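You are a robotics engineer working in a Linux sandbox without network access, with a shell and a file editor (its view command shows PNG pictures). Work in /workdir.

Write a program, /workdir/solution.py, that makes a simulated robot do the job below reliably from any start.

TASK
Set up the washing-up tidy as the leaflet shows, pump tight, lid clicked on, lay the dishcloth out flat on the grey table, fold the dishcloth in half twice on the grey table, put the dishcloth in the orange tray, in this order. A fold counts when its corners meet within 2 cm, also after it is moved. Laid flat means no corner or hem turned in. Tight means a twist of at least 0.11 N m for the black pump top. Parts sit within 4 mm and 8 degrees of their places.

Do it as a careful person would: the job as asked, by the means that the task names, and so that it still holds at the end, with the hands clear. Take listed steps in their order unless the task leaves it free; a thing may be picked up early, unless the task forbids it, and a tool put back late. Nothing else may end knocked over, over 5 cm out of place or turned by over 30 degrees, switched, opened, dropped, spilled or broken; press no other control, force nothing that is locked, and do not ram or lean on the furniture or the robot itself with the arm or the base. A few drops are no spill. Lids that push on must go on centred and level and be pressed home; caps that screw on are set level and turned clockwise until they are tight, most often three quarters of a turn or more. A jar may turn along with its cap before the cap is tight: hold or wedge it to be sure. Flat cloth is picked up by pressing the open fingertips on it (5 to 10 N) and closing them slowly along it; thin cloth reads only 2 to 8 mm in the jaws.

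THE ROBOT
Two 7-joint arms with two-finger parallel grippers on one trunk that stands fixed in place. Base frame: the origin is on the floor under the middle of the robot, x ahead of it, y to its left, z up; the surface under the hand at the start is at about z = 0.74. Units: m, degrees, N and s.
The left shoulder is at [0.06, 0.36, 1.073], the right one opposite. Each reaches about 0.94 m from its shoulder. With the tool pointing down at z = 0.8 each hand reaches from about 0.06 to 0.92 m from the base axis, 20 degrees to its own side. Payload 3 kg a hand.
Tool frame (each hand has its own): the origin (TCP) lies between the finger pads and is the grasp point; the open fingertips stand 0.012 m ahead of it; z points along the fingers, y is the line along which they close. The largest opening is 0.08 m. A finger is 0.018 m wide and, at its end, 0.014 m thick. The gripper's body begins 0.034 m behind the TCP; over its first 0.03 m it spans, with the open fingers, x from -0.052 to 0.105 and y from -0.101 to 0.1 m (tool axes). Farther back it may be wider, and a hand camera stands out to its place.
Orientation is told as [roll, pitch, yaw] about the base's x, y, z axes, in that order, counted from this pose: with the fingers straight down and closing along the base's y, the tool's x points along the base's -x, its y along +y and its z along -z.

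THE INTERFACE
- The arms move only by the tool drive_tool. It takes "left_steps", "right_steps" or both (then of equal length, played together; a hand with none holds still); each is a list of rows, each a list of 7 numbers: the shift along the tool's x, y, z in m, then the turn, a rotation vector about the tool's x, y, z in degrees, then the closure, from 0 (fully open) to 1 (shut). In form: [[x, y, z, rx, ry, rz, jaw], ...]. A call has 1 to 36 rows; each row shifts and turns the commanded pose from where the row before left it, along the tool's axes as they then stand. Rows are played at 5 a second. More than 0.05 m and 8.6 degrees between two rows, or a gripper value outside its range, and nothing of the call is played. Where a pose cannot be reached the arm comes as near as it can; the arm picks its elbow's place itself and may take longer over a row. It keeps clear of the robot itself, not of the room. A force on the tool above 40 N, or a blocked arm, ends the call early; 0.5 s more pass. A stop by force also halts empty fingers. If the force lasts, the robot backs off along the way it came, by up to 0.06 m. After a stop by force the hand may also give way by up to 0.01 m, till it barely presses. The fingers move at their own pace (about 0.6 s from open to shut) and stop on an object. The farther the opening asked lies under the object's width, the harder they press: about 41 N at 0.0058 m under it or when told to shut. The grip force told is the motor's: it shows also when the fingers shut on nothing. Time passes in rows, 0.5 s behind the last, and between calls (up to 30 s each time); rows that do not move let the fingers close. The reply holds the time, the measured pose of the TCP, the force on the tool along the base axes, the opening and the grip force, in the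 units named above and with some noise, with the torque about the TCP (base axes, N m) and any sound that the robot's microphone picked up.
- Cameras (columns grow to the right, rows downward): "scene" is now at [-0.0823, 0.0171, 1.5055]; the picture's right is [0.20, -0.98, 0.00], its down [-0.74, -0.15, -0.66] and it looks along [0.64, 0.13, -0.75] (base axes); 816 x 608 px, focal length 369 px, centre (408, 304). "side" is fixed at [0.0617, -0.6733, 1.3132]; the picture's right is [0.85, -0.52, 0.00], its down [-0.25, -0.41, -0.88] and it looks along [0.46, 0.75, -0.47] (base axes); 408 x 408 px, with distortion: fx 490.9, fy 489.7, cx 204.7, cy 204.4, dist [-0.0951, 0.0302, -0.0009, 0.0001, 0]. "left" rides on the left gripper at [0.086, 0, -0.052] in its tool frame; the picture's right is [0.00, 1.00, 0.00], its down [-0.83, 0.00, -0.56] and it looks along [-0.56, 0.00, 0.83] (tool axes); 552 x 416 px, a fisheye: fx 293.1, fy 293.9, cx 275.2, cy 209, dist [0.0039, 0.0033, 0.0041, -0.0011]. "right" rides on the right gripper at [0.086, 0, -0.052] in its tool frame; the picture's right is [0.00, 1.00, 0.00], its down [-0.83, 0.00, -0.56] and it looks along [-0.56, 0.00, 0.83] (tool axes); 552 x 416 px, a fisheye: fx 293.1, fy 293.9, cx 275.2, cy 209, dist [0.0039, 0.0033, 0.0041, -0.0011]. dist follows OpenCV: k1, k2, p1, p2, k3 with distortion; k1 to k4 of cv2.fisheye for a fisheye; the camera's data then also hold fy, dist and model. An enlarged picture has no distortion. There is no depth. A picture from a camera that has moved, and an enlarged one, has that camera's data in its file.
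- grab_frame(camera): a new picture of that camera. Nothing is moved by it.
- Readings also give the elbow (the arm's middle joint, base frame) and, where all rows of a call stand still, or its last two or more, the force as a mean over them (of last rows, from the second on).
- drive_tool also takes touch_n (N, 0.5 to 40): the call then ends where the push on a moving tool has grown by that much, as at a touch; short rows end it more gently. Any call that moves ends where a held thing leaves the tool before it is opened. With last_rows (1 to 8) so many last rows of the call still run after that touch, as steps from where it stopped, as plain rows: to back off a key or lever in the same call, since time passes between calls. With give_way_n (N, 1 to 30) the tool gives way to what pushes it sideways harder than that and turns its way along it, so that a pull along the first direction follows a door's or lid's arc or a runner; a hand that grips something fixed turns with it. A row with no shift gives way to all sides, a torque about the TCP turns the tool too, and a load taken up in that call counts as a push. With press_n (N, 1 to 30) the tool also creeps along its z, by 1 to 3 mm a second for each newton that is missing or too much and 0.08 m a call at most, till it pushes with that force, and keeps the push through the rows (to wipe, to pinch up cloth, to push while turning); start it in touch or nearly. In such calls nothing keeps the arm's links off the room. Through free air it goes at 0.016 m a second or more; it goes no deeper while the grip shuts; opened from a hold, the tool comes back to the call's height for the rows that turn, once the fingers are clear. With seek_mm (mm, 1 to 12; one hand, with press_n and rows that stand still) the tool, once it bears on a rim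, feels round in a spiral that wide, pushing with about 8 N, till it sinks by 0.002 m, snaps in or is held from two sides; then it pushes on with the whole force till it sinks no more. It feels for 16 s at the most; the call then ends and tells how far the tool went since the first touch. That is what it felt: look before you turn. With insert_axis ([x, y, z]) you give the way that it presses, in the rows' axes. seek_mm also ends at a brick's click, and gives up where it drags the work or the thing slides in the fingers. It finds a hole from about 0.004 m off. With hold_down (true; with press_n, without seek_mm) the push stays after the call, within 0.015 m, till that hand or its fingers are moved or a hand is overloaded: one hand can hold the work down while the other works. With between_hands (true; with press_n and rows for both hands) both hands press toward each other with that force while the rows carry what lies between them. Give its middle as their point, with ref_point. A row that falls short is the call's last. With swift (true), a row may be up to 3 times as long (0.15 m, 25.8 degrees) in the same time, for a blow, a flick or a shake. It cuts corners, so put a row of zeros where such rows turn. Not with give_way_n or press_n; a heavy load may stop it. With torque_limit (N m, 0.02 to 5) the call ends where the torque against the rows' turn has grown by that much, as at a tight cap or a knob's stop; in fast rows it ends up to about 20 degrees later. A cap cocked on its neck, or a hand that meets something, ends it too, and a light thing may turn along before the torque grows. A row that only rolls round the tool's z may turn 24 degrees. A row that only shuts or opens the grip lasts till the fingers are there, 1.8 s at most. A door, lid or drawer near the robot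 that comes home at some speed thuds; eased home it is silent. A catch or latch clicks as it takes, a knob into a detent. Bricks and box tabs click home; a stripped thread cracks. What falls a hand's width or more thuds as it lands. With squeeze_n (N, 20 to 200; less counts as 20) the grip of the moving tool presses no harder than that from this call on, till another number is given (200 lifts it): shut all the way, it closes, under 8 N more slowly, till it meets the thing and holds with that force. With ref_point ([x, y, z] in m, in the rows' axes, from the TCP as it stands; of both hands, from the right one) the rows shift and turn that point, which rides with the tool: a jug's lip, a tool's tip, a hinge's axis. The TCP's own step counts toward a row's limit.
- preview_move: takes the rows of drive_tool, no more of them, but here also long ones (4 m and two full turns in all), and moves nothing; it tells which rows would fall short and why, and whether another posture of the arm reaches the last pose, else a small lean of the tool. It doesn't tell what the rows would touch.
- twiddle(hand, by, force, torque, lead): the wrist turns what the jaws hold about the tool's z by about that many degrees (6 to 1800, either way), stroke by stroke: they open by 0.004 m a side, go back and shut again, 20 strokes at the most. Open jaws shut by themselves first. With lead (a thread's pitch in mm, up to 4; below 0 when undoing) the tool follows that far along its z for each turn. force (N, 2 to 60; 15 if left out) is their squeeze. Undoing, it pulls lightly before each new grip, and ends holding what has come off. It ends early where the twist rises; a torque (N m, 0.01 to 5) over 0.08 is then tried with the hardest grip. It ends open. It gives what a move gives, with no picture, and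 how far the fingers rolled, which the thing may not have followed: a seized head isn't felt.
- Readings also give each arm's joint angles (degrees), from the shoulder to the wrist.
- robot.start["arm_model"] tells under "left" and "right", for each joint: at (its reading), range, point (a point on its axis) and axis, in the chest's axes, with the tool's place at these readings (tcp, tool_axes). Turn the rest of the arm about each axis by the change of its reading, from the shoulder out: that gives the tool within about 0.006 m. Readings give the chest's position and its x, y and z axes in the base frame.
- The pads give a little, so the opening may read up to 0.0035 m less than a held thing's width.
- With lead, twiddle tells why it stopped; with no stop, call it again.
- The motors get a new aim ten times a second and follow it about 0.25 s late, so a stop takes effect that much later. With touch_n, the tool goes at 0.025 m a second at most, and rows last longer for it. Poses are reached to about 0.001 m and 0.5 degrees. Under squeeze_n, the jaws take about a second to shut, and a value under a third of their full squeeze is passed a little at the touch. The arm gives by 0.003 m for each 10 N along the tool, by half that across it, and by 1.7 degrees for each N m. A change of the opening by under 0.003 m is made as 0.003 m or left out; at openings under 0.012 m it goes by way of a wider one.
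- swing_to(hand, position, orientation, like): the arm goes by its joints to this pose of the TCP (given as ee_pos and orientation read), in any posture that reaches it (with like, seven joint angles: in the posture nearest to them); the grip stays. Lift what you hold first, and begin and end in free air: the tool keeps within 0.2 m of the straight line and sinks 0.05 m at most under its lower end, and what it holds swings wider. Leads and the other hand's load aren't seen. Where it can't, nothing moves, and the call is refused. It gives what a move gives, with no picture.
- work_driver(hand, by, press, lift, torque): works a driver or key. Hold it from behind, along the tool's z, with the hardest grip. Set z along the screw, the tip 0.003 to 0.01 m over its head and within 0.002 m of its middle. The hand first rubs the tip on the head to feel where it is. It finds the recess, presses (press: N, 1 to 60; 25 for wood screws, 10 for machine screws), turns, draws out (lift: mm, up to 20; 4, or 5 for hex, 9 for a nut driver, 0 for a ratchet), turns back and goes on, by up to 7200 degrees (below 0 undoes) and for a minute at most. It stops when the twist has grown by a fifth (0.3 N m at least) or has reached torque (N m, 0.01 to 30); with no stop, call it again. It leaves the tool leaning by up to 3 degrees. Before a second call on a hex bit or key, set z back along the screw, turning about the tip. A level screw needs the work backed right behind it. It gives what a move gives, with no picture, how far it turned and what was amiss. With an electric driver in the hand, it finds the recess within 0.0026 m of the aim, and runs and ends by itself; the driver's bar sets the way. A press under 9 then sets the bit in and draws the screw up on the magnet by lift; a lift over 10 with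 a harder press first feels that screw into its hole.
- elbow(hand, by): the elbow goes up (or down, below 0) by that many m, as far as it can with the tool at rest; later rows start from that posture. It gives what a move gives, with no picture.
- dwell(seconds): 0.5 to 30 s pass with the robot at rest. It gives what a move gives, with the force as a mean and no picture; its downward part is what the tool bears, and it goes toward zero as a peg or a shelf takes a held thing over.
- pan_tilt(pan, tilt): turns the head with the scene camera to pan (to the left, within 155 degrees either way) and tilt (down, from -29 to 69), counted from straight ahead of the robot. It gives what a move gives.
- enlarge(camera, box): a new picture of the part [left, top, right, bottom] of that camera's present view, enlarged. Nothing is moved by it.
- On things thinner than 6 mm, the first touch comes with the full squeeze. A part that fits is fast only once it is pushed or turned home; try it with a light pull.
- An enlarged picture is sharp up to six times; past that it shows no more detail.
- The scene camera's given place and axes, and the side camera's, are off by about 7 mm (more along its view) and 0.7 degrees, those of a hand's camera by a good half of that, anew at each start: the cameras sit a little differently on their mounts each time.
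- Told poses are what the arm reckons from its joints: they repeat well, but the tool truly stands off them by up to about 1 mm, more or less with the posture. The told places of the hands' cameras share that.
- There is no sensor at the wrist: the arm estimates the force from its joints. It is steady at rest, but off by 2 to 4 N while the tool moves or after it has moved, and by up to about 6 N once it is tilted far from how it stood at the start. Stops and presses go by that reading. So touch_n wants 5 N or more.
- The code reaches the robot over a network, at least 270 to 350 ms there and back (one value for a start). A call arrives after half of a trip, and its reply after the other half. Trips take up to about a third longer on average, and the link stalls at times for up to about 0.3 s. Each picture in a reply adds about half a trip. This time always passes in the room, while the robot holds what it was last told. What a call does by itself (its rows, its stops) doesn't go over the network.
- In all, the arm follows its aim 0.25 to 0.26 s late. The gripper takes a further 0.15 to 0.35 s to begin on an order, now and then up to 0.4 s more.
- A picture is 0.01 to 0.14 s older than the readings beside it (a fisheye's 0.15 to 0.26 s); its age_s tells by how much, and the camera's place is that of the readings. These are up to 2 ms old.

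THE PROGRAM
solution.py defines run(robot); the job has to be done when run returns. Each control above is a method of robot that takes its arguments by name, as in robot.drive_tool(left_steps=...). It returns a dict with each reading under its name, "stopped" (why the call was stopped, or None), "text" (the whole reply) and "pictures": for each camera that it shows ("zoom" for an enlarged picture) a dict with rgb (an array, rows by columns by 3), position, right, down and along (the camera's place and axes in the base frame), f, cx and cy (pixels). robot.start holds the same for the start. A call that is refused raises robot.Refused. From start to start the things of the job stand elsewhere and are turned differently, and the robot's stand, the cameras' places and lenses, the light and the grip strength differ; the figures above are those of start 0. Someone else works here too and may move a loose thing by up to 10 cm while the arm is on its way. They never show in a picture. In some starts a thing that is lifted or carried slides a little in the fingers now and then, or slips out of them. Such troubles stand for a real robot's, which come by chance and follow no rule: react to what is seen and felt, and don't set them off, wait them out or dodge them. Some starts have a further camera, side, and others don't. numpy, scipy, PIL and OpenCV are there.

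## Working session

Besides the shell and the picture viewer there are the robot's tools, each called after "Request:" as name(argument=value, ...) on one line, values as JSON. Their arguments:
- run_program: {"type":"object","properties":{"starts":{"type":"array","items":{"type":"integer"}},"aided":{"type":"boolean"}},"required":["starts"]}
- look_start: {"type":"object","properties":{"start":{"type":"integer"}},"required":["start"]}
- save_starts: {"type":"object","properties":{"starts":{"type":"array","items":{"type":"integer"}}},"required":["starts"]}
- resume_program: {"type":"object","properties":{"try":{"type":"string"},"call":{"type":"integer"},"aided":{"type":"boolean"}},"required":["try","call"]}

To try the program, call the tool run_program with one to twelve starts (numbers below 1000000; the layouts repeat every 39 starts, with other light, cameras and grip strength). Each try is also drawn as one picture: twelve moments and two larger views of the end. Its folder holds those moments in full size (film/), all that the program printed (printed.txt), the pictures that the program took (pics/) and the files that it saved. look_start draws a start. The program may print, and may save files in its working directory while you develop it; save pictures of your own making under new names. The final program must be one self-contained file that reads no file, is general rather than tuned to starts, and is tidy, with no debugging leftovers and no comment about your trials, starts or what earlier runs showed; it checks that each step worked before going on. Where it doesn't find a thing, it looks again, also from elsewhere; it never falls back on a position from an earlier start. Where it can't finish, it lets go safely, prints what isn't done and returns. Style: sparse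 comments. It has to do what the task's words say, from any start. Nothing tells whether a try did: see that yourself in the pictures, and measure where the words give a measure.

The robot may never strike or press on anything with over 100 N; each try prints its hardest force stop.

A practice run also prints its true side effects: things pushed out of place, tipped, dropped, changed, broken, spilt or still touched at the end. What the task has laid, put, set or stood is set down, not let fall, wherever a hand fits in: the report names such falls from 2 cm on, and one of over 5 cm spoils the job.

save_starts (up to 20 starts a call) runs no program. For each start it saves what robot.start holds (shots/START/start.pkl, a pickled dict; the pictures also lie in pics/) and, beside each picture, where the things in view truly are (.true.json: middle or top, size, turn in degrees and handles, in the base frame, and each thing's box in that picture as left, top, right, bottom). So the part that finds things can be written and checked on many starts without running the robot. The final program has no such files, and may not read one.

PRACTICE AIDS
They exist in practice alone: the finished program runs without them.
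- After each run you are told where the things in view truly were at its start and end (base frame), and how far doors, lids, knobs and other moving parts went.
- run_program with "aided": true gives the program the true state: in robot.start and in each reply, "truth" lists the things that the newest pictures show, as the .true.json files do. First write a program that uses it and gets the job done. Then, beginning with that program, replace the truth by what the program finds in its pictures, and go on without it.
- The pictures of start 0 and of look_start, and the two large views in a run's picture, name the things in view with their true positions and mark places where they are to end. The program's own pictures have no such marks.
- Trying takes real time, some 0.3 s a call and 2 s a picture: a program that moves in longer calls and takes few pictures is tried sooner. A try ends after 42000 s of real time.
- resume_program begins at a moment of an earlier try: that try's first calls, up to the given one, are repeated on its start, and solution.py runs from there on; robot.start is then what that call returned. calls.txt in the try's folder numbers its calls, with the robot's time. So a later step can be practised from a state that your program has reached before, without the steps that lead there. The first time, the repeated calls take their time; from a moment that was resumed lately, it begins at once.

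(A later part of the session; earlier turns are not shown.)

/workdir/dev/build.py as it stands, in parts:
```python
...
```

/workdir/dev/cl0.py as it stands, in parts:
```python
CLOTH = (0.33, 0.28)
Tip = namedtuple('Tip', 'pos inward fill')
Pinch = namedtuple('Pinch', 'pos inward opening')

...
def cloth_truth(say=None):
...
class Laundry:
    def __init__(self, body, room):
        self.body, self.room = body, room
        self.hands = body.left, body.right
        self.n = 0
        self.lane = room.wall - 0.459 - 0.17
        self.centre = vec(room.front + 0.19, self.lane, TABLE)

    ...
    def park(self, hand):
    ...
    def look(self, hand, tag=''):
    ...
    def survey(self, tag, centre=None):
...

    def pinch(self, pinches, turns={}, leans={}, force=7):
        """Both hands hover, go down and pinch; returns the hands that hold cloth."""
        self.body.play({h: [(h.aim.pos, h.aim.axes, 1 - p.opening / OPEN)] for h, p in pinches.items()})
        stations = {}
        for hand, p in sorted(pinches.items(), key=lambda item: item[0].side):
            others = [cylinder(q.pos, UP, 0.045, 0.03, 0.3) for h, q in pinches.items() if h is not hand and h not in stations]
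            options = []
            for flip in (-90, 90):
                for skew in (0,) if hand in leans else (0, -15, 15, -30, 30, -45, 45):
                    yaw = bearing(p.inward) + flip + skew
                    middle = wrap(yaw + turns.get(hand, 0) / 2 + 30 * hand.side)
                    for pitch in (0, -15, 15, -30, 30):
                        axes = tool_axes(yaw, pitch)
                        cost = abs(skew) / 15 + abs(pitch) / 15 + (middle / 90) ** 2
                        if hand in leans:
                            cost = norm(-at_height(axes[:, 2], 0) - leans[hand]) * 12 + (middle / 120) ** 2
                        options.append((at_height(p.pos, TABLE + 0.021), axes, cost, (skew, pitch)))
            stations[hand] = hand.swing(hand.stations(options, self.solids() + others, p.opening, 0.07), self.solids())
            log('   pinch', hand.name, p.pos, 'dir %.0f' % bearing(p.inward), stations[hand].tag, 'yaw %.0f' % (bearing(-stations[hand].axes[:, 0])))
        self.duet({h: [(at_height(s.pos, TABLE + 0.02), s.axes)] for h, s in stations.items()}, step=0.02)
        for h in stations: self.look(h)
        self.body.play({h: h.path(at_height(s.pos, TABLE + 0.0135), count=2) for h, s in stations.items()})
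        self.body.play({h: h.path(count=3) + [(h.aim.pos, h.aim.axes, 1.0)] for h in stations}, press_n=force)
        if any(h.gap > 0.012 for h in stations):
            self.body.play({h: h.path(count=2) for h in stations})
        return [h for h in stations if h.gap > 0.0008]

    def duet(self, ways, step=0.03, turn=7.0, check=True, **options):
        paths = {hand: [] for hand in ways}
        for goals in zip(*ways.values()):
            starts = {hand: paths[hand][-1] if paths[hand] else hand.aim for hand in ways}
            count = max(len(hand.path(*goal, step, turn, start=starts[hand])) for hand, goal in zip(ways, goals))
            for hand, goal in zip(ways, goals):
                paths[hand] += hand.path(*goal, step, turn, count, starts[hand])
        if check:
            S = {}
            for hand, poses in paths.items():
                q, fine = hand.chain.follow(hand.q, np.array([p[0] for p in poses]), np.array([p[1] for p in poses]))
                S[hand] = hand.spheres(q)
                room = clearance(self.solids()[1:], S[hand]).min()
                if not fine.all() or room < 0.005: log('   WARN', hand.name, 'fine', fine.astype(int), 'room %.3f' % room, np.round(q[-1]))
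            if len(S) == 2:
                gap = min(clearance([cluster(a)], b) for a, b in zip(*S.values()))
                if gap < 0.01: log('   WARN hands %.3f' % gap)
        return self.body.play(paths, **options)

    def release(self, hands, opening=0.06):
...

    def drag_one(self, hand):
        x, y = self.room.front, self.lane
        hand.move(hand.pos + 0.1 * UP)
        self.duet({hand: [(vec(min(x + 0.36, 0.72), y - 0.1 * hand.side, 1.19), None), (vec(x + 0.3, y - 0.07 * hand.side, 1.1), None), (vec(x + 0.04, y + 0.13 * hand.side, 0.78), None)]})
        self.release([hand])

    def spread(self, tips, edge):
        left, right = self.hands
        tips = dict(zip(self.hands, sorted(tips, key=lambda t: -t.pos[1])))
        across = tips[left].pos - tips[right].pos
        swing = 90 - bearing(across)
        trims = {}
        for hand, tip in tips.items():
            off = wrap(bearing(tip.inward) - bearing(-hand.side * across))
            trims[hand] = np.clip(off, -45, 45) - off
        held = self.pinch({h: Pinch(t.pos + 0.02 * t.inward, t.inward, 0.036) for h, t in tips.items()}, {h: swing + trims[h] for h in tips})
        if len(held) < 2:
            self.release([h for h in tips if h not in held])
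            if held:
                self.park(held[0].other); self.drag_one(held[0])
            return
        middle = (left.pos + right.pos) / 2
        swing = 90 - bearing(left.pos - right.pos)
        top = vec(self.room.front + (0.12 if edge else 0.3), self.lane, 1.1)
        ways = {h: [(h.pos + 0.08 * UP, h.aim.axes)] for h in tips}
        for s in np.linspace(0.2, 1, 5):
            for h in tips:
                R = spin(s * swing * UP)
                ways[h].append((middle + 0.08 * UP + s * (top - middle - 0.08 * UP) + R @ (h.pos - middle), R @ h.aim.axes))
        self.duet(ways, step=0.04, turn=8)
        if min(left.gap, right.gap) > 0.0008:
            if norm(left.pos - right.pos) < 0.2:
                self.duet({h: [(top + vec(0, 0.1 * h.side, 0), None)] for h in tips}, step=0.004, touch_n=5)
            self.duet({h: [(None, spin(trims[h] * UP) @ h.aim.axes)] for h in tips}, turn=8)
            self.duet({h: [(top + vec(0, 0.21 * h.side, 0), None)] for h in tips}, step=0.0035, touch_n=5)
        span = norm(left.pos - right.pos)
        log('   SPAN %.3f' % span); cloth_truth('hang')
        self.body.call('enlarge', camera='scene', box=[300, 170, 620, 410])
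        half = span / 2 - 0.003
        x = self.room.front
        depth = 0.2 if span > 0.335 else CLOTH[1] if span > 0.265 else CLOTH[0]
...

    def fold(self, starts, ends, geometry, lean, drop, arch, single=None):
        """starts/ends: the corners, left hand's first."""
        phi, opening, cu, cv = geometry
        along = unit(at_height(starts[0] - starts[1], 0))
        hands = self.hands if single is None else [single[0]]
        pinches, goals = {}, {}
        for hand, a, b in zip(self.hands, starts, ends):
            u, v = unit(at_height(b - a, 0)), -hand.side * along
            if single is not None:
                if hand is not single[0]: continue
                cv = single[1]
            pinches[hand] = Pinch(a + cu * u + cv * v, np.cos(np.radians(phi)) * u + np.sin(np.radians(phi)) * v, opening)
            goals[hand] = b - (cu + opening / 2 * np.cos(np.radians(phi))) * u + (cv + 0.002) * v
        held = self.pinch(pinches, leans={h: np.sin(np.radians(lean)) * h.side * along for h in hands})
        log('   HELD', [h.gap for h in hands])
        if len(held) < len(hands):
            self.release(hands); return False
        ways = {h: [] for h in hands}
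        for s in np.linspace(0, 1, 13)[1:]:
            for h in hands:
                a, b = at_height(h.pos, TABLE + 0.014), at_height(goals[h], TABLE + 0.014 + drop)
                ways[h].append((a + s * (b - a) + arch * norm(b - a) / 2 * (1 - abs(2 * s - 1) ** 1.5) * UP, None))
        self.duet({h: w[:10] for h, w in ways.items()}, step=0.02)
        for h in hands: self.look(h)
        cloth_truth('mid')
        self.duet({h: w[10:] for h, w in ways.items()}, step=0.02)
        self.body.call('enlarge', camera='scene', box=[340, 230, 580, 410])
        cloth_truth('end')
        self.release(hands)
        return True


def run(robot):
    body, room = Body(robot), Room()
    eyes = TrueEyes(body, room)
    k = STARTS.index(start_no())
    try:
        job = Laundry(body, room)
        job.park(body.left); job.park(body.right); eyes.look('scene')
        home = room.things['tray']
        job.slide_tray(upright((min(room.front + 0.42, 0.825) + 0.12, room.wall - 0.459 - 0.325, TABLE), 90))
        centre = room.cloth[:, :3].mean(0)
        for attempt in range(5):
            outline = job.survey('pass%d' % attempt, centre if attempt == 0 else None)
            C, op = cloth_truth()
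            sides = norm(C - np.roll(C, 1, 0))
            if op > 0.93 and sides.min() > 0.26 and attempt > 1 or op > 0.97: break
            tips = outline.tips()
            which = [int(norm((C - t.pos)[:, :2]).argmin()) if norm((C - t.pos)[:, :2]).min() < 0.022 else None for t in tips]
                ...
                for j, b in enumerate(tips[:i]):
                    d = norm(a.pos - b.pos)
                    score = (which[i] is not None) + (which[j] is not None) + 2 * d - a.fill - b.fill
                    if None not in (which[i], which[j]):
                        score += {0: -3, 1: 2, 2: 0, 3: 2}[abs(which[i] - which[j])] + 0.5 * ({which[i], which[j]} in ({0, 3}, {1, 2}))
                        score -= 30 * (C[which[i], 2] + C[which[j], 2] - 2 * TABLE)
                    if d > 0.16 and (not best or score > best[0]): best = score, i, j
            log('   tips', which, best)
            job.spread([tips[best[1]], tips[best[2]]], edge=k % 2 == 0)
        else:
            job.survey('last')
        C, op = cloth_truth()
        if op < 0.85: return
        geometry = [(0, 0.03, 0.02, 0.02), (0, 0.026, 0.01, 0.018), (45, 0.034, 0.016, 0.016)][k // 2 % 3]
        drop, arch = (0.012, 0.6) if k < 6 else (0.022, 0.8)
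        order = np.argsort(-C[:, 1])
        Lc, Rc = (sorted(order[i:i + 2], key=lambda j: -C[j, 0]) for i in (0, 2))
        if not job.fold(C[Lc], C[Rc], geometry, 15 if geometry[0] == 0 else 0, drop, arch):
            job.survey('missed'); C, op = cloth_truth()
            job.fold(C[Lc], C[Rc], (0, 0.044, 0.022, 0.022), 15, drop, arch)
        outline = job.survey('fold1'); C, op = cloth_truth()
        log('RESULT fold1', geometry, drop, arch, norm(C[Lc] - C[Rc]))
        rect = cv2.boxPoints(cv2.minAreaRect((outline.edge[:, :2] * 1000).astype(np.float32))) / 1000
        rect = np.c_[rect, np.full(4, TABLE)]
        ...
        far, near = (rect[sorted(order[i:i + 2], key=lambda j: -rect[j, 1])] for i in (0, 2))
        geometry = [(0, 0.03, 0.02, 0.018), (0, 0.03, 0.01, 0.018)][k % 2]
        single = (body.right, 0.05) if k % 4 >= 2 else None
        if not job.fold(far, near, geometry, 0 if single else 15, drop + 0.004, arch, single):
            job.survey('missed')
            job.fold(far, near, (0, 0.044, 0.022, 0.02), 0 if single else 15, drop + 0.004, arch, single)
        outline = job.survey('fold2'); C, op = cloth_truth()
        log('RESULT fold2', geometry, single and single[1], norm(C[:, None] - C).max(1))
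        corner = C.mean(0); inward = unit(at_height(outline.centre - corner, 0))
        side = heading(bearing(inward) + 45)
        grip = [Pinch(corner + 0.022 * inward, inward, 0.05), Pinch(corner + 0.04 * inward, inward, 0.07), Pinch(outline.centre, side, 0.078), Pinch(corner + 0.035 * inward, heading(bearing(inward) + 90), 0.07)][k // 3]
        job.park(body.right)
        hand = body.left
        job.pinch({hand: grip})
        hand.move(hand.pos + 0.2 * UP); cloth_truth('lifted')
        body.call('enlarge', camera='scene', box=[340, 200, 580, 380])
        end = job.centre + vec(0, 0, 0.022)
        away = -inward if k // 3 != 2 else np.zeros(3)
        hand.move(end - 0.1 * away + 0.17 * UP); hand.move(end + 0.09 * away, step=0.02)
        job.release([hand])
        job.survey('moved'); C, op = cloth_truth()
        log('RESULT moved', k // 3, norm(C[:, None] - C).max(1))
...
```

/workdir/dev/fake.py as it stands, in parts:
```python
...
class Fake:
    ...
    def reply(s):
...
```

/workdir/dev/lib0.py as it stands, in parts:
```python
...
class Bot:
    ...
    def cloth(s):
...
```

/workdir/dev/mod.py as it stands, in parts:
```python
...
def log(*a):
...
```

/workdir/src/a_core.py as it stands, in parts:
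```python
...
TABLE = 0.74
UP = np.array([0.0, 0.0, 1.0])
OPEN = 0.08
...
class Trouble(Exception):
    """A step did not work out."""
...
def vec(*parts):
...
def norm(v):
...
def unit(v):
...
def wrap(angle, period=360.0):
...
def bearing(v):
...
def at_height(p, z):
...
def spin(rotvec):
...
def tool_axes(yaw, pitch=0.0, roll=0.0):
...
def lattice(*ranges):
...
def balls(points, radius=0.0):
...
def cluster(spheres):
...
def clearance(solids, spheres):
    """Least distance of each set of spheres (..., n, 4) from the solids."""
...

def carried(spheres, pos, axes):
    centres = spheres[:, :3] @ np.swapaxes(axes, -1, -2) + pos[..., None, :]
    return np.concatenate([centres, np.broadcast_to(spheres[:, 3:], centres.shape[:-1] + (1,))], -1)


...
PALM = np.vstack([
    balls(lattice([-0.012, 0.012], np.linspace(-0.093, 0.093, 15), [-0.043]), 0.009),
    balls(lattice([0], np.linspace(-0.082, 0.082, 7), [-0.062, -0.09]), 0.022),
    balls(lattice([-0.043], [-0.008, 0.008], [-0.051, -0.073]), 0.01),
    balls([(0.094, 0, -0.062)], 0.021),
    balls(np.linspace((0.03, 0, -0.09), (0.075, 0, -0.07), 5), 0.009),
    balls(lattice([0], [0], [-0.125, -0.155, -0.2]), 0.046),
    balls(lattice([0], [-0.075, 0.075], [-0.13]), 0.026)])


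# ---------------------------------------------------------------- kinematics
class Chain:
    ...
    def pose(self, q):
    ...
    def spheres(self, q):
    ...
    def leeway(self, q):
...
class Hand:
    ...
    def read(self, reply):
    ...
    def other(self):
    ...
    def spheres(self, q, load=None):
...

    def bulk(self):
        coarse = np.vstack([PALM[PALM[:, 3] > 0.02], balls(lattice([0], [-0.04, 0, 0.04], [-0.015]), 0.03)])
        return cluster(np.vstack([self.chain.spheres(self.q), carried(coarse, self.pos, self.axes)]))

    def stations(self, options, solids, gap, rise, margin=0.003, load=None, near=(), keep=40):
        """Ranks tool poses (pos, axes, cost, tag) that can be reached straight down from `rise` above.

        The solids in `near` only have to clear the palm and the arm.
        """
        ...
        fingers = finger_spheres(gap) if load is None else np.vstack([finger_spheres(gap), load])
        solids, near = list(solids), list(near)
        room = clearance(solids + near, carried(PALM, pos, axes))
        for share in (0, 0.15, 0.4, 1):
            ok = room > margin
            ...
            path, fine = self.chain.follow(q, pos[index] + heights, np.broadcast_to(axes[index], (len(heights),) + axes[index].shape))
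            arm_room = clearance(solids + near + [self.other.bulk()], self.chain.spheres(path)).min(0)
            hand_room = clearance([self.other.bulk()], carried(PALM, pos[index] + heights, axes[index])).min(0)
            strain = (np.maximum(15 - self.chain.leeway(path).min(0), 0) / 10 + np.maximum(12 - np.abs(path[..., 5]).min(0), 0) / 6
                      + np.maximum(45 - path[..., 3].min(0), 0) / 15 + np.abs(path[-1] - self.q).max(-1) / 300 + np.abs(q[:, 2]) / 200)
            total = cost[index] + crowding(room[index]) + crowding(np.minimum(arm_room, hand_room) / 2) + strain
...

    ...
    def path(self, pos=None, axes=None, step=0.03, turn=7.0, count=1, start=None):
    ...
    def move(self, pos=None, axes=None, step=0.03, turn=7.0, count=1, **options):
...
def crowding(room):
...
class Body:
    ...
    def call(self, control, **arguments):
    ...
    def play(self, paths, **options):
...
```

```bash
cd /workdir; python3 - <<'E'
import re
s=open('src/a_core.py').read()
s=s.replace('''    balls(lattice([0], [-0.075, 0.075], [-0.13]), 0.026)])
''','''    balls(lattice([0], [-0.075, 0.075], [-0.13]), 0.026)])
HULL = np.vstack([PALM[PALM[:, 3] > 0.02], balls(lattice([0], [-0.035, 0, 0.035], [-0.012]), 0.025), balls((-0.038, 0, -0.062), 0.019)])
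''')
s=s.replace('''    def bulk(self):
        coarse = np.vstack([PALM[PALM[:, 3] > 0.02], balls(lattice([0], [-0.04, 0, 0.04], [-0.015]), 0.03)])
        return cluster(np.vstack([self.chain.spheres(self.q), carried(coarse, self.pos, self.axes)]))
''','''    def hull(self, q):
        return np.concatenate([self.chain.spheres(q), carried(HULL, *self.chain.pose(q))], -2)

    def bulk(self):
        return cluster(self.hull(self.q))
''')
s=s.replace("near=(), keep=40):","near=(), alone=False, keep=40):")
s=s.replace('''        solids, near = list(solids), list(near)
        room =''','''        solids, near, mate = list(solids), list(near), [] if alone else [self.other.bulk()]
        room =''')
s=s.replace("clearance(solids + near + [self.other.bulk()], self.chain","clearance(solids + near + mate, self.chain").replace("hand_room = clearance([self.other.bulk()], carried","hand_room = clearance(mate, carried")
s=s.replace("+ np.abs(q[:, 2]) / 200)","+ (q[:, 2] / 90) ** 2)")
s=s.replace('''def carried(spheres''','''def separation(first, second):
    """Least distance between two sets of spheres (..., n, 4)."""
    a, b = first[..., :3], second[..., :3]
    squares = (a ** 2).sum(-1)[..., :, None] - 2 * a @ np.swapaxes(b, -1, -2) + (b ** 2).sum(-1)[..., None, :]
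    return (np.sqrt(np.maximum(squares, 0)) - first[..., :, None, 3] - second[..., None, :, 3]).min((-1, -2))


def carried(spheres''')
open('src/a_core.py','w').write(s)

s=open('dev/cl0.py').read()
a=s.index("    def pinch(self"); b=s.index("    def duet(self")
s=s[:a]+'''    def pinch_options(self, hand, pinch, lean):
        options = []
        for flip in (-90, 90):
            for skew in (0, -15, 15, -30, 30, -45, 45) if lean is None else (0, -10, 10):
                for pitch in (0, -15, 15, -30, 30) if lean is None else range(-40, 41, 8):
                    axes = tool_axes(bearing(pinch.inward) + flip + skew, pitch)
                    cost = abs(skew) / 15 + abs(pitch) / 15 if lean is None else abs(skew) / 5 + 6 * norm(-at_height(axes[:, 2], 0) - lean)
                    options.append((at_height(pinch.pos, TABLE + 0.021), axes, cost, (skew, pitch)))
        return options

    def plan_pinches(self, pinches, courses, leans):
        """Postures from which the hands can pinch and then follow their courses of (position, turn)."""
        solids, plans = self.solids(), []
        for hand, pinch in pinches.items():
            stations = hand.stations(self.pinch_options(hand, pinch, leans.get(hand)), solids, pinch.opening, 0.07, alone=True)[:100]
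            if not stations:
                raise Trouble(f'the {hand.name} hand cannot reach the cloth')
            pos = np.array([stations[0].above, stations[0].pos] + [p for p, _ in courses[hand]])
            turns = spin(np.array([0, 0] + [t for _, t in courses[hand]])[:, None] * UP)
            axes = turns[:, None] @ np.array([s.axes for s in stations])
            q, fine = hand.chain.follow(np.array([s.q for s in stations]), np.broadcast_to(pos[:, None], axes.shape[:-1]), axes)
            hulls = hand.hull(q)
            room = clearance(solids[1:], hulls).min(0)
            cost = (np.array([s.cost for s in stations]) + crowding(room / 2) + np.maximum(20 - hand.chain.leeway(q).min(0), 0) / 10
                    + 20 * (1 - fine.mean(0)) + 20 * ~fine.all(0) + 20 * (room < 0.003))
            keep = np.argsort(cost)[:24]
            plans.append(([stations[i] for i in keep], cost[keep], hulls[::2, keep]))
        if len(plans) == 1:
            log('   plan cost %.1f' % plans[0][1][0])
            return {hand: plans[0][0][0] for hand in pinches}
        (firsts, first_cost, first_hulls), (seconds, second_cost, second_hulls) = plans
        apart = np.array([separation(first_hulls[:, i, None], second_hulls).min(0) for i in range(len(firsts))])
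        cost = first_cost[:, None] + second_cost + crowding(apart / 2) + 40 * (apart < 0.005)
        i, j = np.unravel_index(cost.argmin(), cost.shape)
        log('   plan cost %.1f apart %.3f' % (cost[i, j], apart[i, j]), first_cost[i].round(1), second_cost[j].round(1))
        if apart[i, j] < 0.003:
            raise Trouble('the hands do not fit side by side')
        return dict(zip(pinches, (firsts[i], seconds[j])))

    def pinch(self, pinches, courses, leans={}, force=7):
        """The hands hover, go down and pinch; returns those that hold cloth."""
        stations = self.plan_pinches(pinches, courses, leans)
        self.body.play({h: [(h.aim.pos, h.aim.axes, 1 - p.opening / OPEN)] for h, p in pinches.items()})
        for hand in sorted(pinches, key=lambda h: h.side):
            if hand.other not in pinches or hand.side < 0: self.park(hand.other)
            hand.swing([stations[hand]], self.solids())
            p = pinches[hand]; log('   pinch', hand.name, p.pos, 'dir %.0f' % bearing(p.inward), stations[hand].tag, 'yaw %.0f' % (bearing(-stations[hand].axes[:, 0])), np.round(hand.q))
        self.duet({h: [(at_height(s.pos, TABLE + 0.04), s.axes)] for h, s in stations.items()}, step=0.02)
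        for h in stations: self.look(h)
        self.body.play({h: h.path(at_height(s.pos, TABLE + 0.0135), count=4) for h, s in stations.items()})
        self.body.play({h: h.path(count=3) + [(h.aim.pos, h.aim.axes, 1.0)] for h in stations}, press_n=force)
        if any(h.gap > 0.012 for h in stations):
            self.body.play({h: h.path(count=2) for h in stations})
        self.taken = {h: s.axes for h, s in stations.items()}
        return [h for h in stations if h.gap > 0.0008]

    def follow(self, courses, **options):
        return self.duet({h: [(p, spin(t * UP) @ self.taken[h]) for p, t in course] for h, course in courses.items()}, **options)

'''+s[b:]
s=s.replace('''        if check:
            S = {}''','''        Q = {}
        if check:
            S = {}''').replace("S[hand] = hand.spheres(q)","S[hand] = hand.spheres(q); Q[hand] = q[-1]").replace("'fine', fine.astype(int)","'fine %.2f' % fine.mean()")
s=s.replace('''        return self.body.play(paths, **options)
''','''        reply = self.body.play(paths, **options)
        for h, q in Q.items():
            if np.abs(q - h.q).max() > 6 and not reply['stopped']: log('   DRIFT', h.name, np.round(q), np.round(h.q))
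        return reply
''')
a=s.index("    def drag_one(self"); b=s.index("    def fold(self")
s=s[:a]+'''    def drag_one(self, hand):
        x, y = max(self.room.front, 0.3), self.lane
        hand.move(hand.pos + 0.1 * UP)
        self.duet({hand: [(vec(min(x + 0.36, 0.72), y - 0.1 * hand.side, 1.19), None), (vec(x + 0.3, y - 0.07 * hand.side, 1.1), None), (vec(x + 0.04, y + 0.13 * hand.side, 0.78), None)]})
        self.release([hand])

    def laying(self, span, away):
        depth = 0.22 if span > 0.335 else CLOTH[1] if span > 0.265 else CLOTH[0]
        near, far = max(self.room.front, 0.3), min(self.room.front + 0.44, 0.815)
        start, end = (near + 0.01, min(far - 0.04, near + depth + 0.07)) if away else (min(far - 0.02, near + depth + 0.16), near + 0.05)
        lane = self.lane + 0.03 * (span > 0.335)
        profile = [(0, depth + 0.04), (0.08, depth), (0.35, 0.72 * depth), (0.62, 0.42 * depth), (0.9, 0.06), (1, 0.026 + 0.02 * (span > 0.335))]
        return [vec(start + s * (end - start), lane, TABLE + h) for s, h in profile]

    def spread(self, tips, away):
        left, right = self.hands
        tips = dict(zip(self.hands, sorted(tips, key=lambda t: -t.pos[1])))
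        pinches = {h: Pinch(t.pos + 0.02 * t.inward, t.inward, 0.036) for h, t in tips.items()}
        across = pinches[left].pos - pinches[right].pos
        middle = at_height(pinches[right].pos + across / 2, TABLE + 0.1)
        swing, span = 90 - bearing(across), norm(across)
        top = vec(np.clip(self.laying(0.29, away)[0][0], 0.42, 0.7), self.lane + 0.015, 1.1)
        turns, lifts, courses = {}, {}, {}
        for hand, tip in tips.items():
            off = wrap(bearing(tip.inward) - bearing(-hand.side * across))
            turns[hand] = swing + np.clip(off, -45, 45) - off
            lifts[hand] = [(middle + s * (top - middle) + hand.side * spin(s * swing * UP) @ across / 2, s * swing) for s in np.linspace(0, 1, 9)]
            out = vec(0, hand.side * max(span, 0.235) / 2, 0)
            courses[hand] = (lifts[hand] + [(top + out, t) for t in np.linspace(swing, turns[hand], 6)]
                             + [(p + out, turns[hand]) for p in self.laying(0.29, away)])
        held = self.pinch(pinches, courses)
        if len(held) < 2:
            self.release([h for h in tips if h not in held])
            if held:
                self.park(held[0].other); self.drag_one(held[0])
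            return
        self.follow(lifts, step=0.045, turn=8.4)
        if min(left.gap, right.gap) > 0.0008:
            if span < 0.21:
                self.duet({h: [(top + vec(0, 0.11 * h.side, 0), None)] for h in tips}, step=0.004, touch_n=5)
            if norm(left.pos - right.pos) > 0.205:
                self.follow({h: [(h.aim.pos, turns[h])] for h in tips}, turn=8.4)
                self.duet({h: [(top + vec(0, 0.21 * h.side, 0), None)] for h in tips}, step=0.0035, touch_n=5, check=False)
        span = norm(left.pos - right.pos)
        log('   SPAN %.3f' % span); cloth_truth('hang')
        self.body.call('enlarge', camera='scene', box=[300, 170, 620, 410])
        self.duet({h: [(p + vec(0, (span / 2 - 0.002) * h.side, 0), None) for p in self.laying(span, away)] for h in tips}, step=0.03)
        self.release(self.hands)

'''+s[b:]
a=s.index("        held = self.pinch(pinches, leans="); b=s.index("        for h in hands: self.look(h)\n        cloth_truth('mid')")
s=s[:a]+'''        ways = {h: [] for h in hands}
        for s in np.linspace(0, 1, 13)[1:]:
            for h in hands:
                a, b = at_height(pinches[h].pos, TABLE + 0.014), at_height(goals[h], TABLE + 0.014 + drop)
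                ways[h].append((a + s * (b - a) + arch * norm(b - a) / 2 * (1 - abs(2 * s - 1) ** 1.5) * UP, 0))
        held = self.pinch(pinches, ways, leans={h: np.sin(np.radians(lean)) * h.side * along for h in hands})
        log('   HELD', [h.gap for h in hands])
        if len(held) < len(hands):
            self.release(hands); return False
        self.follow({h: w[:10] for h, w in ways.items()}, step=0.02)
'''+s[b:]
s=s.replace("self.duet({h: w[10:]","self.follow({h: w[10:]").replace("edge=k % 2 == 0","away=k % 2 == 0").replace("job.pinch({hand: grip})","job.pinch({hand: grip}, {hand: [(grip.pos + 0.2 * UP, 0)]})")
s=s.replace("min(room.front + 0.42, 0.825)","min(room.front + 0.45, 0.825)").replace("- 0.459 - 0.17","- 0.459 - 0.16").replace("vec(room.front + 0.19,","vec(max(room.front, 0.3) + 0.2,")
open('dev/cl0.py','w').write(s)
E
python3 dev/build.py mod src/a_core.py src/b_room.py src/c_view.py dev/aided.py dev/cl0.py
cat > dev/t1.py <<'E'
import sys; sys.path.insert(0,'/workdir/dev')
from fake import *
import time
for n in map(int,sys.argv[1:]):
    print('=====',n)
    mod.start_no=lambda:n
    f=Fake(n); f.start['pictures']['zoom']=f.start['pictures']['right']
    orig=f.drive_tool; st={'n':0}
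    def dt(**kw):
        if kw.get('touch_n')==5 and len(kw['left_steps'])>14: kw={k:v[:10] for k,v in kw.items() if 'steps' in k}; stop='touch'
        else: stop=None
        r=orig(**kw); r['stopped']=stop
        for h in('left','right'):
            if r[h+'_finger_gap']<0.001: r[h+'_finger_gap']=0.002
        return r
    f.drive_tool=dt
    def ct(say=None):
        c=f.T['dishcloth']
        if say and say.startswith('pass'): st['n']+=1
        if st['n']<2: return np.array(c['own_corners']),0.3
        t=f.T['grey table']['top']; x=max(t[0]-0.3525,0.3)+0.03; y=t[1]-0.16
        return np.array([[x,y+.165,.741],[x,y-.165,.741],[x+.28,y-.165,.741],[x+.28,y+.165,.741]]),0.99
    mod.cloth_truth=ct
    t=time.time(); mod.run(f); print('cpu %.1f'%(time.time()-t),'sim %.0f'%f.t)
E
cd dev/v; python3 ../t1.py 11 9 0 10 12 15 16 19 14 7 4 17 2>&1 | grep -E "=====|WARN|plan cost|TROUBLE|Error|cpu|File|line" | cut -c1-120 | tr '\n' ';' | sed 's/=====/\n/g; s/   plan cost//g'
```

```text
 11; 6.9 apart 0.018 3.3 2.8; 5.1 apart 0.051 2.1 2.9; 6.4 apart 0.050 2.7 3.7; 1.1;cpu 4.9 sim 120;
 9; 6.1 apart 0.012 2.8 2.0; 30.5 apart 0.022 27.3 2.5;   WARN left fine 0.25 room 0.063 [ 38.  83.  16.  29. -24.  63.  49.];   WARN hands 0.002;TROUBLE the right hand cannot reach the cloth;TROUBLE the right hand cannot reach the cloth;cpu 4.2 sim 79;
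 0; 6.3 apart 0.026 3.4 2.4; 7.2 apart 0.033 4.0 2.9; 1.3; 1.1;cpu 5.3 sim 113;
 10; 7.2 apart 0.010 3.3 2.4;   WARN hands 0.002;   WARN hands 0.002;   WARN hands 0.006; 5.2 apart 0.065 1.7 3.4; 6.0; 1.0;cpu 3.7 sim 115;
 12; 9.1 apart 0.014 3.8 4.2;   WARN hands 0.009;   WARN hands 0.009; 32.2 apart 0.008 28.3 2.1;   WARN hands 0.008;   WARN left fine 0.50 room 0.060 [ 31.  80.  17.  43. -20.  35.   0.];TROUBLE the right hand cannot reach the cloth;TROUBLE the right hand cannot reach the cloth;cpu 2.5 sim 72;
 15; 7.3 apart 0.016 3.8 2.5;   WARN hands 0.010;   WARN hands 0.009; 4.3 apart 0.023 1.5 2.2;TROUBLE the left hand cannot reach the cloth;TROUBLE the left hand cannot reach the cloth;cpu 2.7 sim 70;
 16; 4.8 apart 0.024 3.2 1.1; 6.7 apart 0.030 3.8 2.6;TROUBLE the right hand cannot reach the cloth;TROUBLE the right hand cannot reach the cloth;cpu 2.8 sim 70;
 19; 48.6 apart -0.037 4.3 1.3;TROUBLE the hands do not fit side by side;TROUBLE the hands do not fit side by side;cpu 1.1 sim 22;
 14; 6.8 apart 0.009 4.2 1.0;   WARN hands 0.009;   WARN hands 0.009; 30.6 apart 0.023 27.3 2.7;   WARN left fine 0.25 room 0.059 [ 40.  91.  21.  14. -27.  71.  47.]; 4.6 apart 0.044 2.5 2.0; 1.1;cpu 5.7 sim 125;
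 7; 7.0 apart 0.012 2.8 3.0; 5.1 apart 0.049 2.2 2.8; 5.9 apart 0.045 3.9 2.0; 1.1;cpu 5.4 sim 118;
 4; 6.5 apart 0.022 4.8 1.0; 4.2 apart 0.031 1.4 2.5; 7.2; 1.1;cpu 5.0 sim 112;
 17; 29.3 apart 0.011 25.1 2.9;   WARN left fine 1.00 room -0.010 [ 43.  20.   1. 152.  -2.   8.  64.]; 7.2 apart 0.023 1.2 5.4;   WARN right fine 1.00 room 0.000 [  -9.    3.   42.  164.   -8.   14. -185.]; 3.8; 1.2;cpu 5.3 sim 119;
```

```bash
cd /workdir; python3 - <<'E'
s=open('dev/cl0.py').read()
a=s.index("    def pinch_options(self"); b=s.index("    def plan_pinches(self")
s=s[:a]+'''    def pinch_options(self, pinch):
        options = []
        for flip in (-90, 90):
            for skew in np.arange(-pinch.slack, pinch.slack + 1, 15):
                for pitch in (0, -15, 15, -30, 30) if pinch.slack else (0, -10, 10, -20, 20, -30, 30, -40, 40):
                    axes = tool_axes(bearing(pinch.inward) + flip + skew, pitch)
                    options.append((at_height(pinch.pos, TABLE + 0.021), axes, abs(skew) / 15 + abs(pitch) / 15, (skew, pitch)))
        return options

'''+s[b:]
s=s.replace("Pinch = namedtuple('Pinch', 'pos inward opening')","Pinch = namedtuple('Pinch', 'pos inward opening slack', defaults=[0])")
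s=s.replace("def plan_pinches(self, pinches, courses, leans):","def plan_pinches(self, pinches, courses):").replace("self.pinch_options(hand, pinch, leans.get(hand))","self.pinch_options(pinch)")
s=s.replace("                raise Trouble(f'the {hand.name} hand cannot reach the cloth')","                return 99, None")
s=s.replace("return {hand: plans[0][0][0] for hand in pinches}","return plans[0][1][0], {hand: plans[0][0][0] for hand in pinches}")
s=s.replace('''        if apart[i, j] < 0.003:
            raise Trouble('the hands do not fit side by side')
        return dict(''','''        return cost[i, j], dict(''')
s=s.replace("def pinch(self, pinches, courses, leans={}, force=7):","def pinch(self, pinches, stations, force=7):").replace("        stations = self.plan_pinches(pinches, courses, leans)\n","")
s=s.replace("t.inward, 0.036) for","t.inward, 0.036, 45) for")
s=s.replace('''        held = self.pinch(pinches, courses)
        if len(held) < 2:
            self.release([h for h in tips if h not in held])
''','''        cost, stations = self.plan_pinches(pinches, courses)
        if cost > 40:
            pinches = {left: pinches[left]}
            cost, stations = self.plan_pinches(pinches, {left: lifts[left]})
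        held = self.pinch(pinches, stations)
        if len(held) < 2:
            if len(held) < len(pinches): self.release([h for h in pinches if h not in held])
''')
a=s.index("    def fold(self"); b=s.index("        self.follow({h: w[:10]")
s=s[:a]+'''    def fold(self, starts, ends, geometry, drop, arch, single=None):
        phi, opening, cu, cv = geometry
        plans = []
        for hands in (self.hands, self.hands[::-1]):
            pinches, ways = {}, {}
            for hand, a, b, other in zip(hands, starts, ends, starts[::-1]):
                u, v = unit(at_height(b - a, 0)), unit(at_height(other - a, 0))
                if single is not None:
                    if pinches: continue
                    cv = single
                pinches[hand] = Pinch(a + cu * u + cv * v, np.cos(np.radians(phi)) * u + np.sin(np.radians(phi)) * v, opening)
                goal = b - (cu + opening / 2 * np.cos(np.radians(phi))) * u + (cv + 0.002) * v
                a, b = at_height(pinches[hand].pos, TABLE + 0.014), at_height(goal, TABLE + 0.014 + drop)
                ways[hand] = [(a + s * (b - a) + arch * norm(b - a) / 2 * (1 - abs(2 * s - 1) ** 1.5) * UP, 0) for s in np.linspace(0, 1, 13)[1:]]
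            plans.append((*self.plan_pinches(pinches, ways), pinches, ways))
        cost, stations, pinches, ways = min(plans, key=lambda p: p[0])
        log('   FOLD cost %.1f' % cost)
        if cost > 40: raise Trouble('no fold plan')
        hands = list(pinches)
        held = self.pinch(pinches, stations)
        log('   HELD', [h.gap for h in hands])
        if len(held) < len(hands):
            self.release(hands); return False
'''+s[b:]
a=s.index("        order = np.argsort(-C[:, 1])"); b=s.index("        corner = C.mean(0)")
s=s[:a]+'''        axis = 1 if k in (1, 2, 3, 6, 9, 11) else 0
        def halves(P, axis):
            order = np.argsort(-P[:, axis])
            return [sorted(order[i:i + 2], key=lambda j: -P[j, 1 - axis]) for i in (0, 2)]
        A, B = halves(C, axis)
        if not job.fold(C[A], C[B], geometry, drop, arch):
            job.survey('missed'); C, op = cloth_truth()
            job.fold(C[A], C[B], (0, 0.044, 0.022, 0.022), drop, arch)
        outline = job.survey('fold1'); C, op = cloth_truth()
        log('RESULT fold1', axis, geometry, drop, arch, norm(C[A] - C[B]))
        rect = cv2.boxPoints(cv2.minAreaRect((outline.edge[:, :2] * 1000).astype(np.float32))) / 1000
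        rect = np.c_[rect, np.full(4, TABLE)]
        rect = fake_rect(rect, C, A, B)
        A, B = (h[::-1] for h in halves(rect, 1 - axis))
        geometry = [(0, 0.03, 0.02, 0.018), (0, 0.03, 0.01, 0.018)][k % 2]
        single = 0.05 if k % 4 >= 2 else None
        if not job.fold(rect[A], rect[B], geometry, drop + 0.004, arch, single):
            job.survey('missed')
            job.fold(rect[A], rect[B], (0, 0.044, 0.022, 0.02), drop + 0.004, arch, single)
        outline = job.survey('fold2'); C, op = cloth_truth()
        log('RESULT fold2', geometry, single, norm(C[:, None] - C).max(1))
'''+s[b:]
s=s.replace("job.pinch({hand: grip}, {hand: [(grip.pos + 0.2 * UP, 0)]})","job.pinch({hand: grip}, job.plan_pinches({hand: grip}, {hand: [(grip.pos + 0.2 * UP, 0)]})[1])")
s=s.replace("def run(robot):","def fake_rect(rect, C, A, B): return rect\n\n\ndef run(robot):")
open('dev/cl0.py','w').write(s)
s=open('dev/t1.py').read()
s=s.replace("    mod.cloth_truth=ct\n","    mod.cloth_truth=ct; mod.fake_rect=lambda r,C,A,B: np.vstack([C[B],(C[A]+C[B])/2])\n")
open('dev/t1.py','w').write(s)
E
python3 dev/build.py mod src/a_core.py src/b_room.py src/c_view.py dev/aided.py dev/cl0.py
cd dev/v; python3 ../t1.py 11 9 0 10 12 15 16 19 14 7 4 17 2>&1 | grep -E "=====|WARN|FOLD|TROUBLE|Error|cpu|File|line" | cut -c1-120 | tr '\n' ';' | sed 's/=====/\n/g; s/   plan cost//g'
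```

```text
 11;   FOLD cost 2.8;   FOLD cost 9.2;   WARN hands 0.009;   WARN hands 0.008;cpu 6.7 sim 132;
 9;   FOLD cost 3.7;   FOLD cost 4.8;cpu 6.0 sim 119;
 0;   FOLD cost 5.4;   WARN right fine 0.00 room -0.032 [ 22. 120.   1. -44.  -1. 103.  21.];   WARN hands -0.042;   WARN right fine 0.00 room -0.028 [ 18. 126.   1. -47.  -1. 101.  17.];   WARN hands -0.053;TROUBLE there is no free way for the right arm;TROUBLE there is no free way for the right arm;cpu 6.3 sim 84;
 10;   WARN hands 0.002;   WARN hands 0.002;   WARN hands 0.006;   FOLD cost 4.2;   FOLD cost 1.1;cpu 5.3 sim 122;
 12;   WARN hands 0.009;   WARN hands 0.009;   FOLD cost 2.7;   FOLD cost 45.3;TROUBLE no fold plan;TROUBLE no fold plan;cpu 4.3 sim 72;
 15;   WARN hands 0.010;   WARN hands 0.009;   FOLD cost 3.5;   FOLD cost 8.8;   WARN hands 0.009;   WARN hands 0.008;cpu 6.5 sim 125;
 16;   FOLD cost 4.0;   FOLD cost 1.1;cpu 5.7 sim 123;
 19;   WARN left fine 0.79 room 0.003 [  6.  23.  27. 147.  30.   6. -93.];   FOLD cost 2.9;   FOLD cost 3.6;cpu 5.3 sim 110;
 14;   WARN hands 0.009;   WARN hands 0.009;   FOLD cost 2.6;   FOLD cost 45.4;TROUBLE no fold plan;TROUBLE no fold plan;cpu 4.3 sim 81;
 7;   FOLD cost 4.0;   FOLD cost 4.9;cpu 6.2 sim 122;
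 4;   FOLD cost 2.6;   FOLD cost 1.1;cpu 3.6 sim 114;
 17;   WARN left fine 1.00 room -0.010 [ 43.  20.   1. 152.  -2.   8.  64.];   FOLD cost 5.3;   FOLD cost 1.2;cpu 3.6 sim 129;
```

```bash
cd /workdir/dev/v; python3 ../t1.py 0 2>&1 | grep -A14 "FOLD" | cut -c1-170 | head -24
```

```text
   FOLD cost 5.4
  #35 t52.8 drive[1]  L[0.4,0.34,1.08] o[0.0,0.0,-0.0] F[0.0,0.0,0.0] T[0.0,0.0,0.0] g0.0260 R[0.6475,-0.05,1.1096] o[0.0,22.0,-30.0] F[0.0,0.0,0.0] T[0.0,0.0,0.0] g0.026
  #36 t54.8 swing  R[0.6875,0.135,0.831] o[0.0,-0.0,-0.0] F[0.0,0.0,0.0] T[0.0,0.0,0.0] g0.0260  
   pinch right [0.6875 0.135  0.741 ] dir -90 (np.int64(0), 0) yaw 0 [38. 69.  0. 43. -0. 68. 38.]
  #37 t56.8 swing  L[0.4249,0.2656,1.0638] o[9.0,-1.3,3.6] F[0.0,0.0,0.0] T[0.0,0.0,0.0] g0.0260  
  #38 t58.8 swing  L[0.4126,0.2027,0.9926] o[19.7,-7.0,4.0] F[0.0,0.0,0.0] T[0.0,0.0,0.0] g0.0260  
  #39 t60.8 swing  L[0.441,0.1284,0.9319] o[11.4,-11.3,-0.3] F[0.0,0.0,0.0] T[0.0,0.0,0.0] g0.0260  
  #40 t62.8 swing  L[0.4435,0.135,0.831] o[-0.0,-10.0,0.0] F[0.0,0.0,0.0] T[0.0,0.0,0.0] g0.0260  
   pinch left [0.4435 0.135  0.741 ] dir -90 (np.int64(0), -10) yaw 0 [-18.  16.  41. 148. -55.  17.  74.]
  #41 t64.2 drive[3]  L[0.4435,0.135,0.78] o[-0.0,-10.0,0.0] F[0.0,0.0,0.0] T[0.0,0.0,0.0] g0.0260 R[0.6875,0.135,0.78] o[0.0,-0.0,-0.0] F[0.0,0.0,0.0] T[0.0,0.0,0.0] g0.
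  #42 t64.2 grab_ {'camera': 'right'}   
  #43 t64.2 grab_ {'camera': 'left'}   
  #44 t65.8 drive[4]  L[0.4435,0.135,0.7535] o[-0.0,-10.0,0.0] F[0.0,0.0,0.0] T[0.0,0.0,0.0] g0.0260 R[0.6869,0.1345,0.7536] o[0.0,-0.0,-0.0] F[0.0,0.0,0.0] T[0.0,0.0,0.0
  #45 t67.4 drive[4] {'press_n': 7} L[0.4435,0.135,0.7535] o[-0.0,-10.0,0.0] F[0.0,0.0,0.0] T[0.0,0.0,0.0] g0.0020 R[0.6869,0.1345,0.7536] o[0.0,-0.0,-0.0] F[0.0,0.0,0.0]
   HELD [0.002, 0.002]
```

```bash
cd /workdir; python3 - <<'E'
s=open('dev/cl0.py').read()
s=s.replace("[stations[0].above, stations[0].pos]","[stations[0].above, at_height(pinch.pos, TABLE + 0.01)]")
s=s.replace("                    + 20 * (1 - fine.mean(0))","                    + np.maximum(50 - q[..., 3].min(0), 0) / 6 + 20 * (1 - fine.mean(0))")
s=s.replace("        if cost > 40: raise Trouble('no fold plan')","        if cost > 20 and not single: return self.fold(starts, ends, geometry, drop, arch, 0.05)")
open('dev/cl0.py','w').write(s)
E
python3 dev/build.py mod src/a_core.py src/b_room.py src/c_view.py dev/aided.py dev/cl0.py; python3 dev/build.py src/a_core.py src/b_room.py src/c_view.py dev/aided.py dev/cl0.py
cd dev/v; python3 ../t1.py 0 12 14 2>&1 | grep -E "=====|WARN|FOLD|TROUBLE|Error|cpu|File|line" | cut -c1-120 | tr '\n' ';' | sed 's/=====/\n/g; s/   plan cost//g'
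```

```text
 0;   FOLD cost 5.8;   FOLD cost 1.1;cpu 6.9 sim 125;
 12;   WARN hands 0.009;   WARN hands 0.009;   FOLD cost 2.7;   FOLD cost 45.4;   FOLD cost 1.1;cpu 6.2 sim 113;
 14;   WARN hands 0.009;   WARN hands 0.009;   FOLD cost 2.7;   FOLD cost 9.1;   WARN hands 0.006;   WARN hands 0.004;   WARN hands 0.008;cpu 7.5 sim 133;
```

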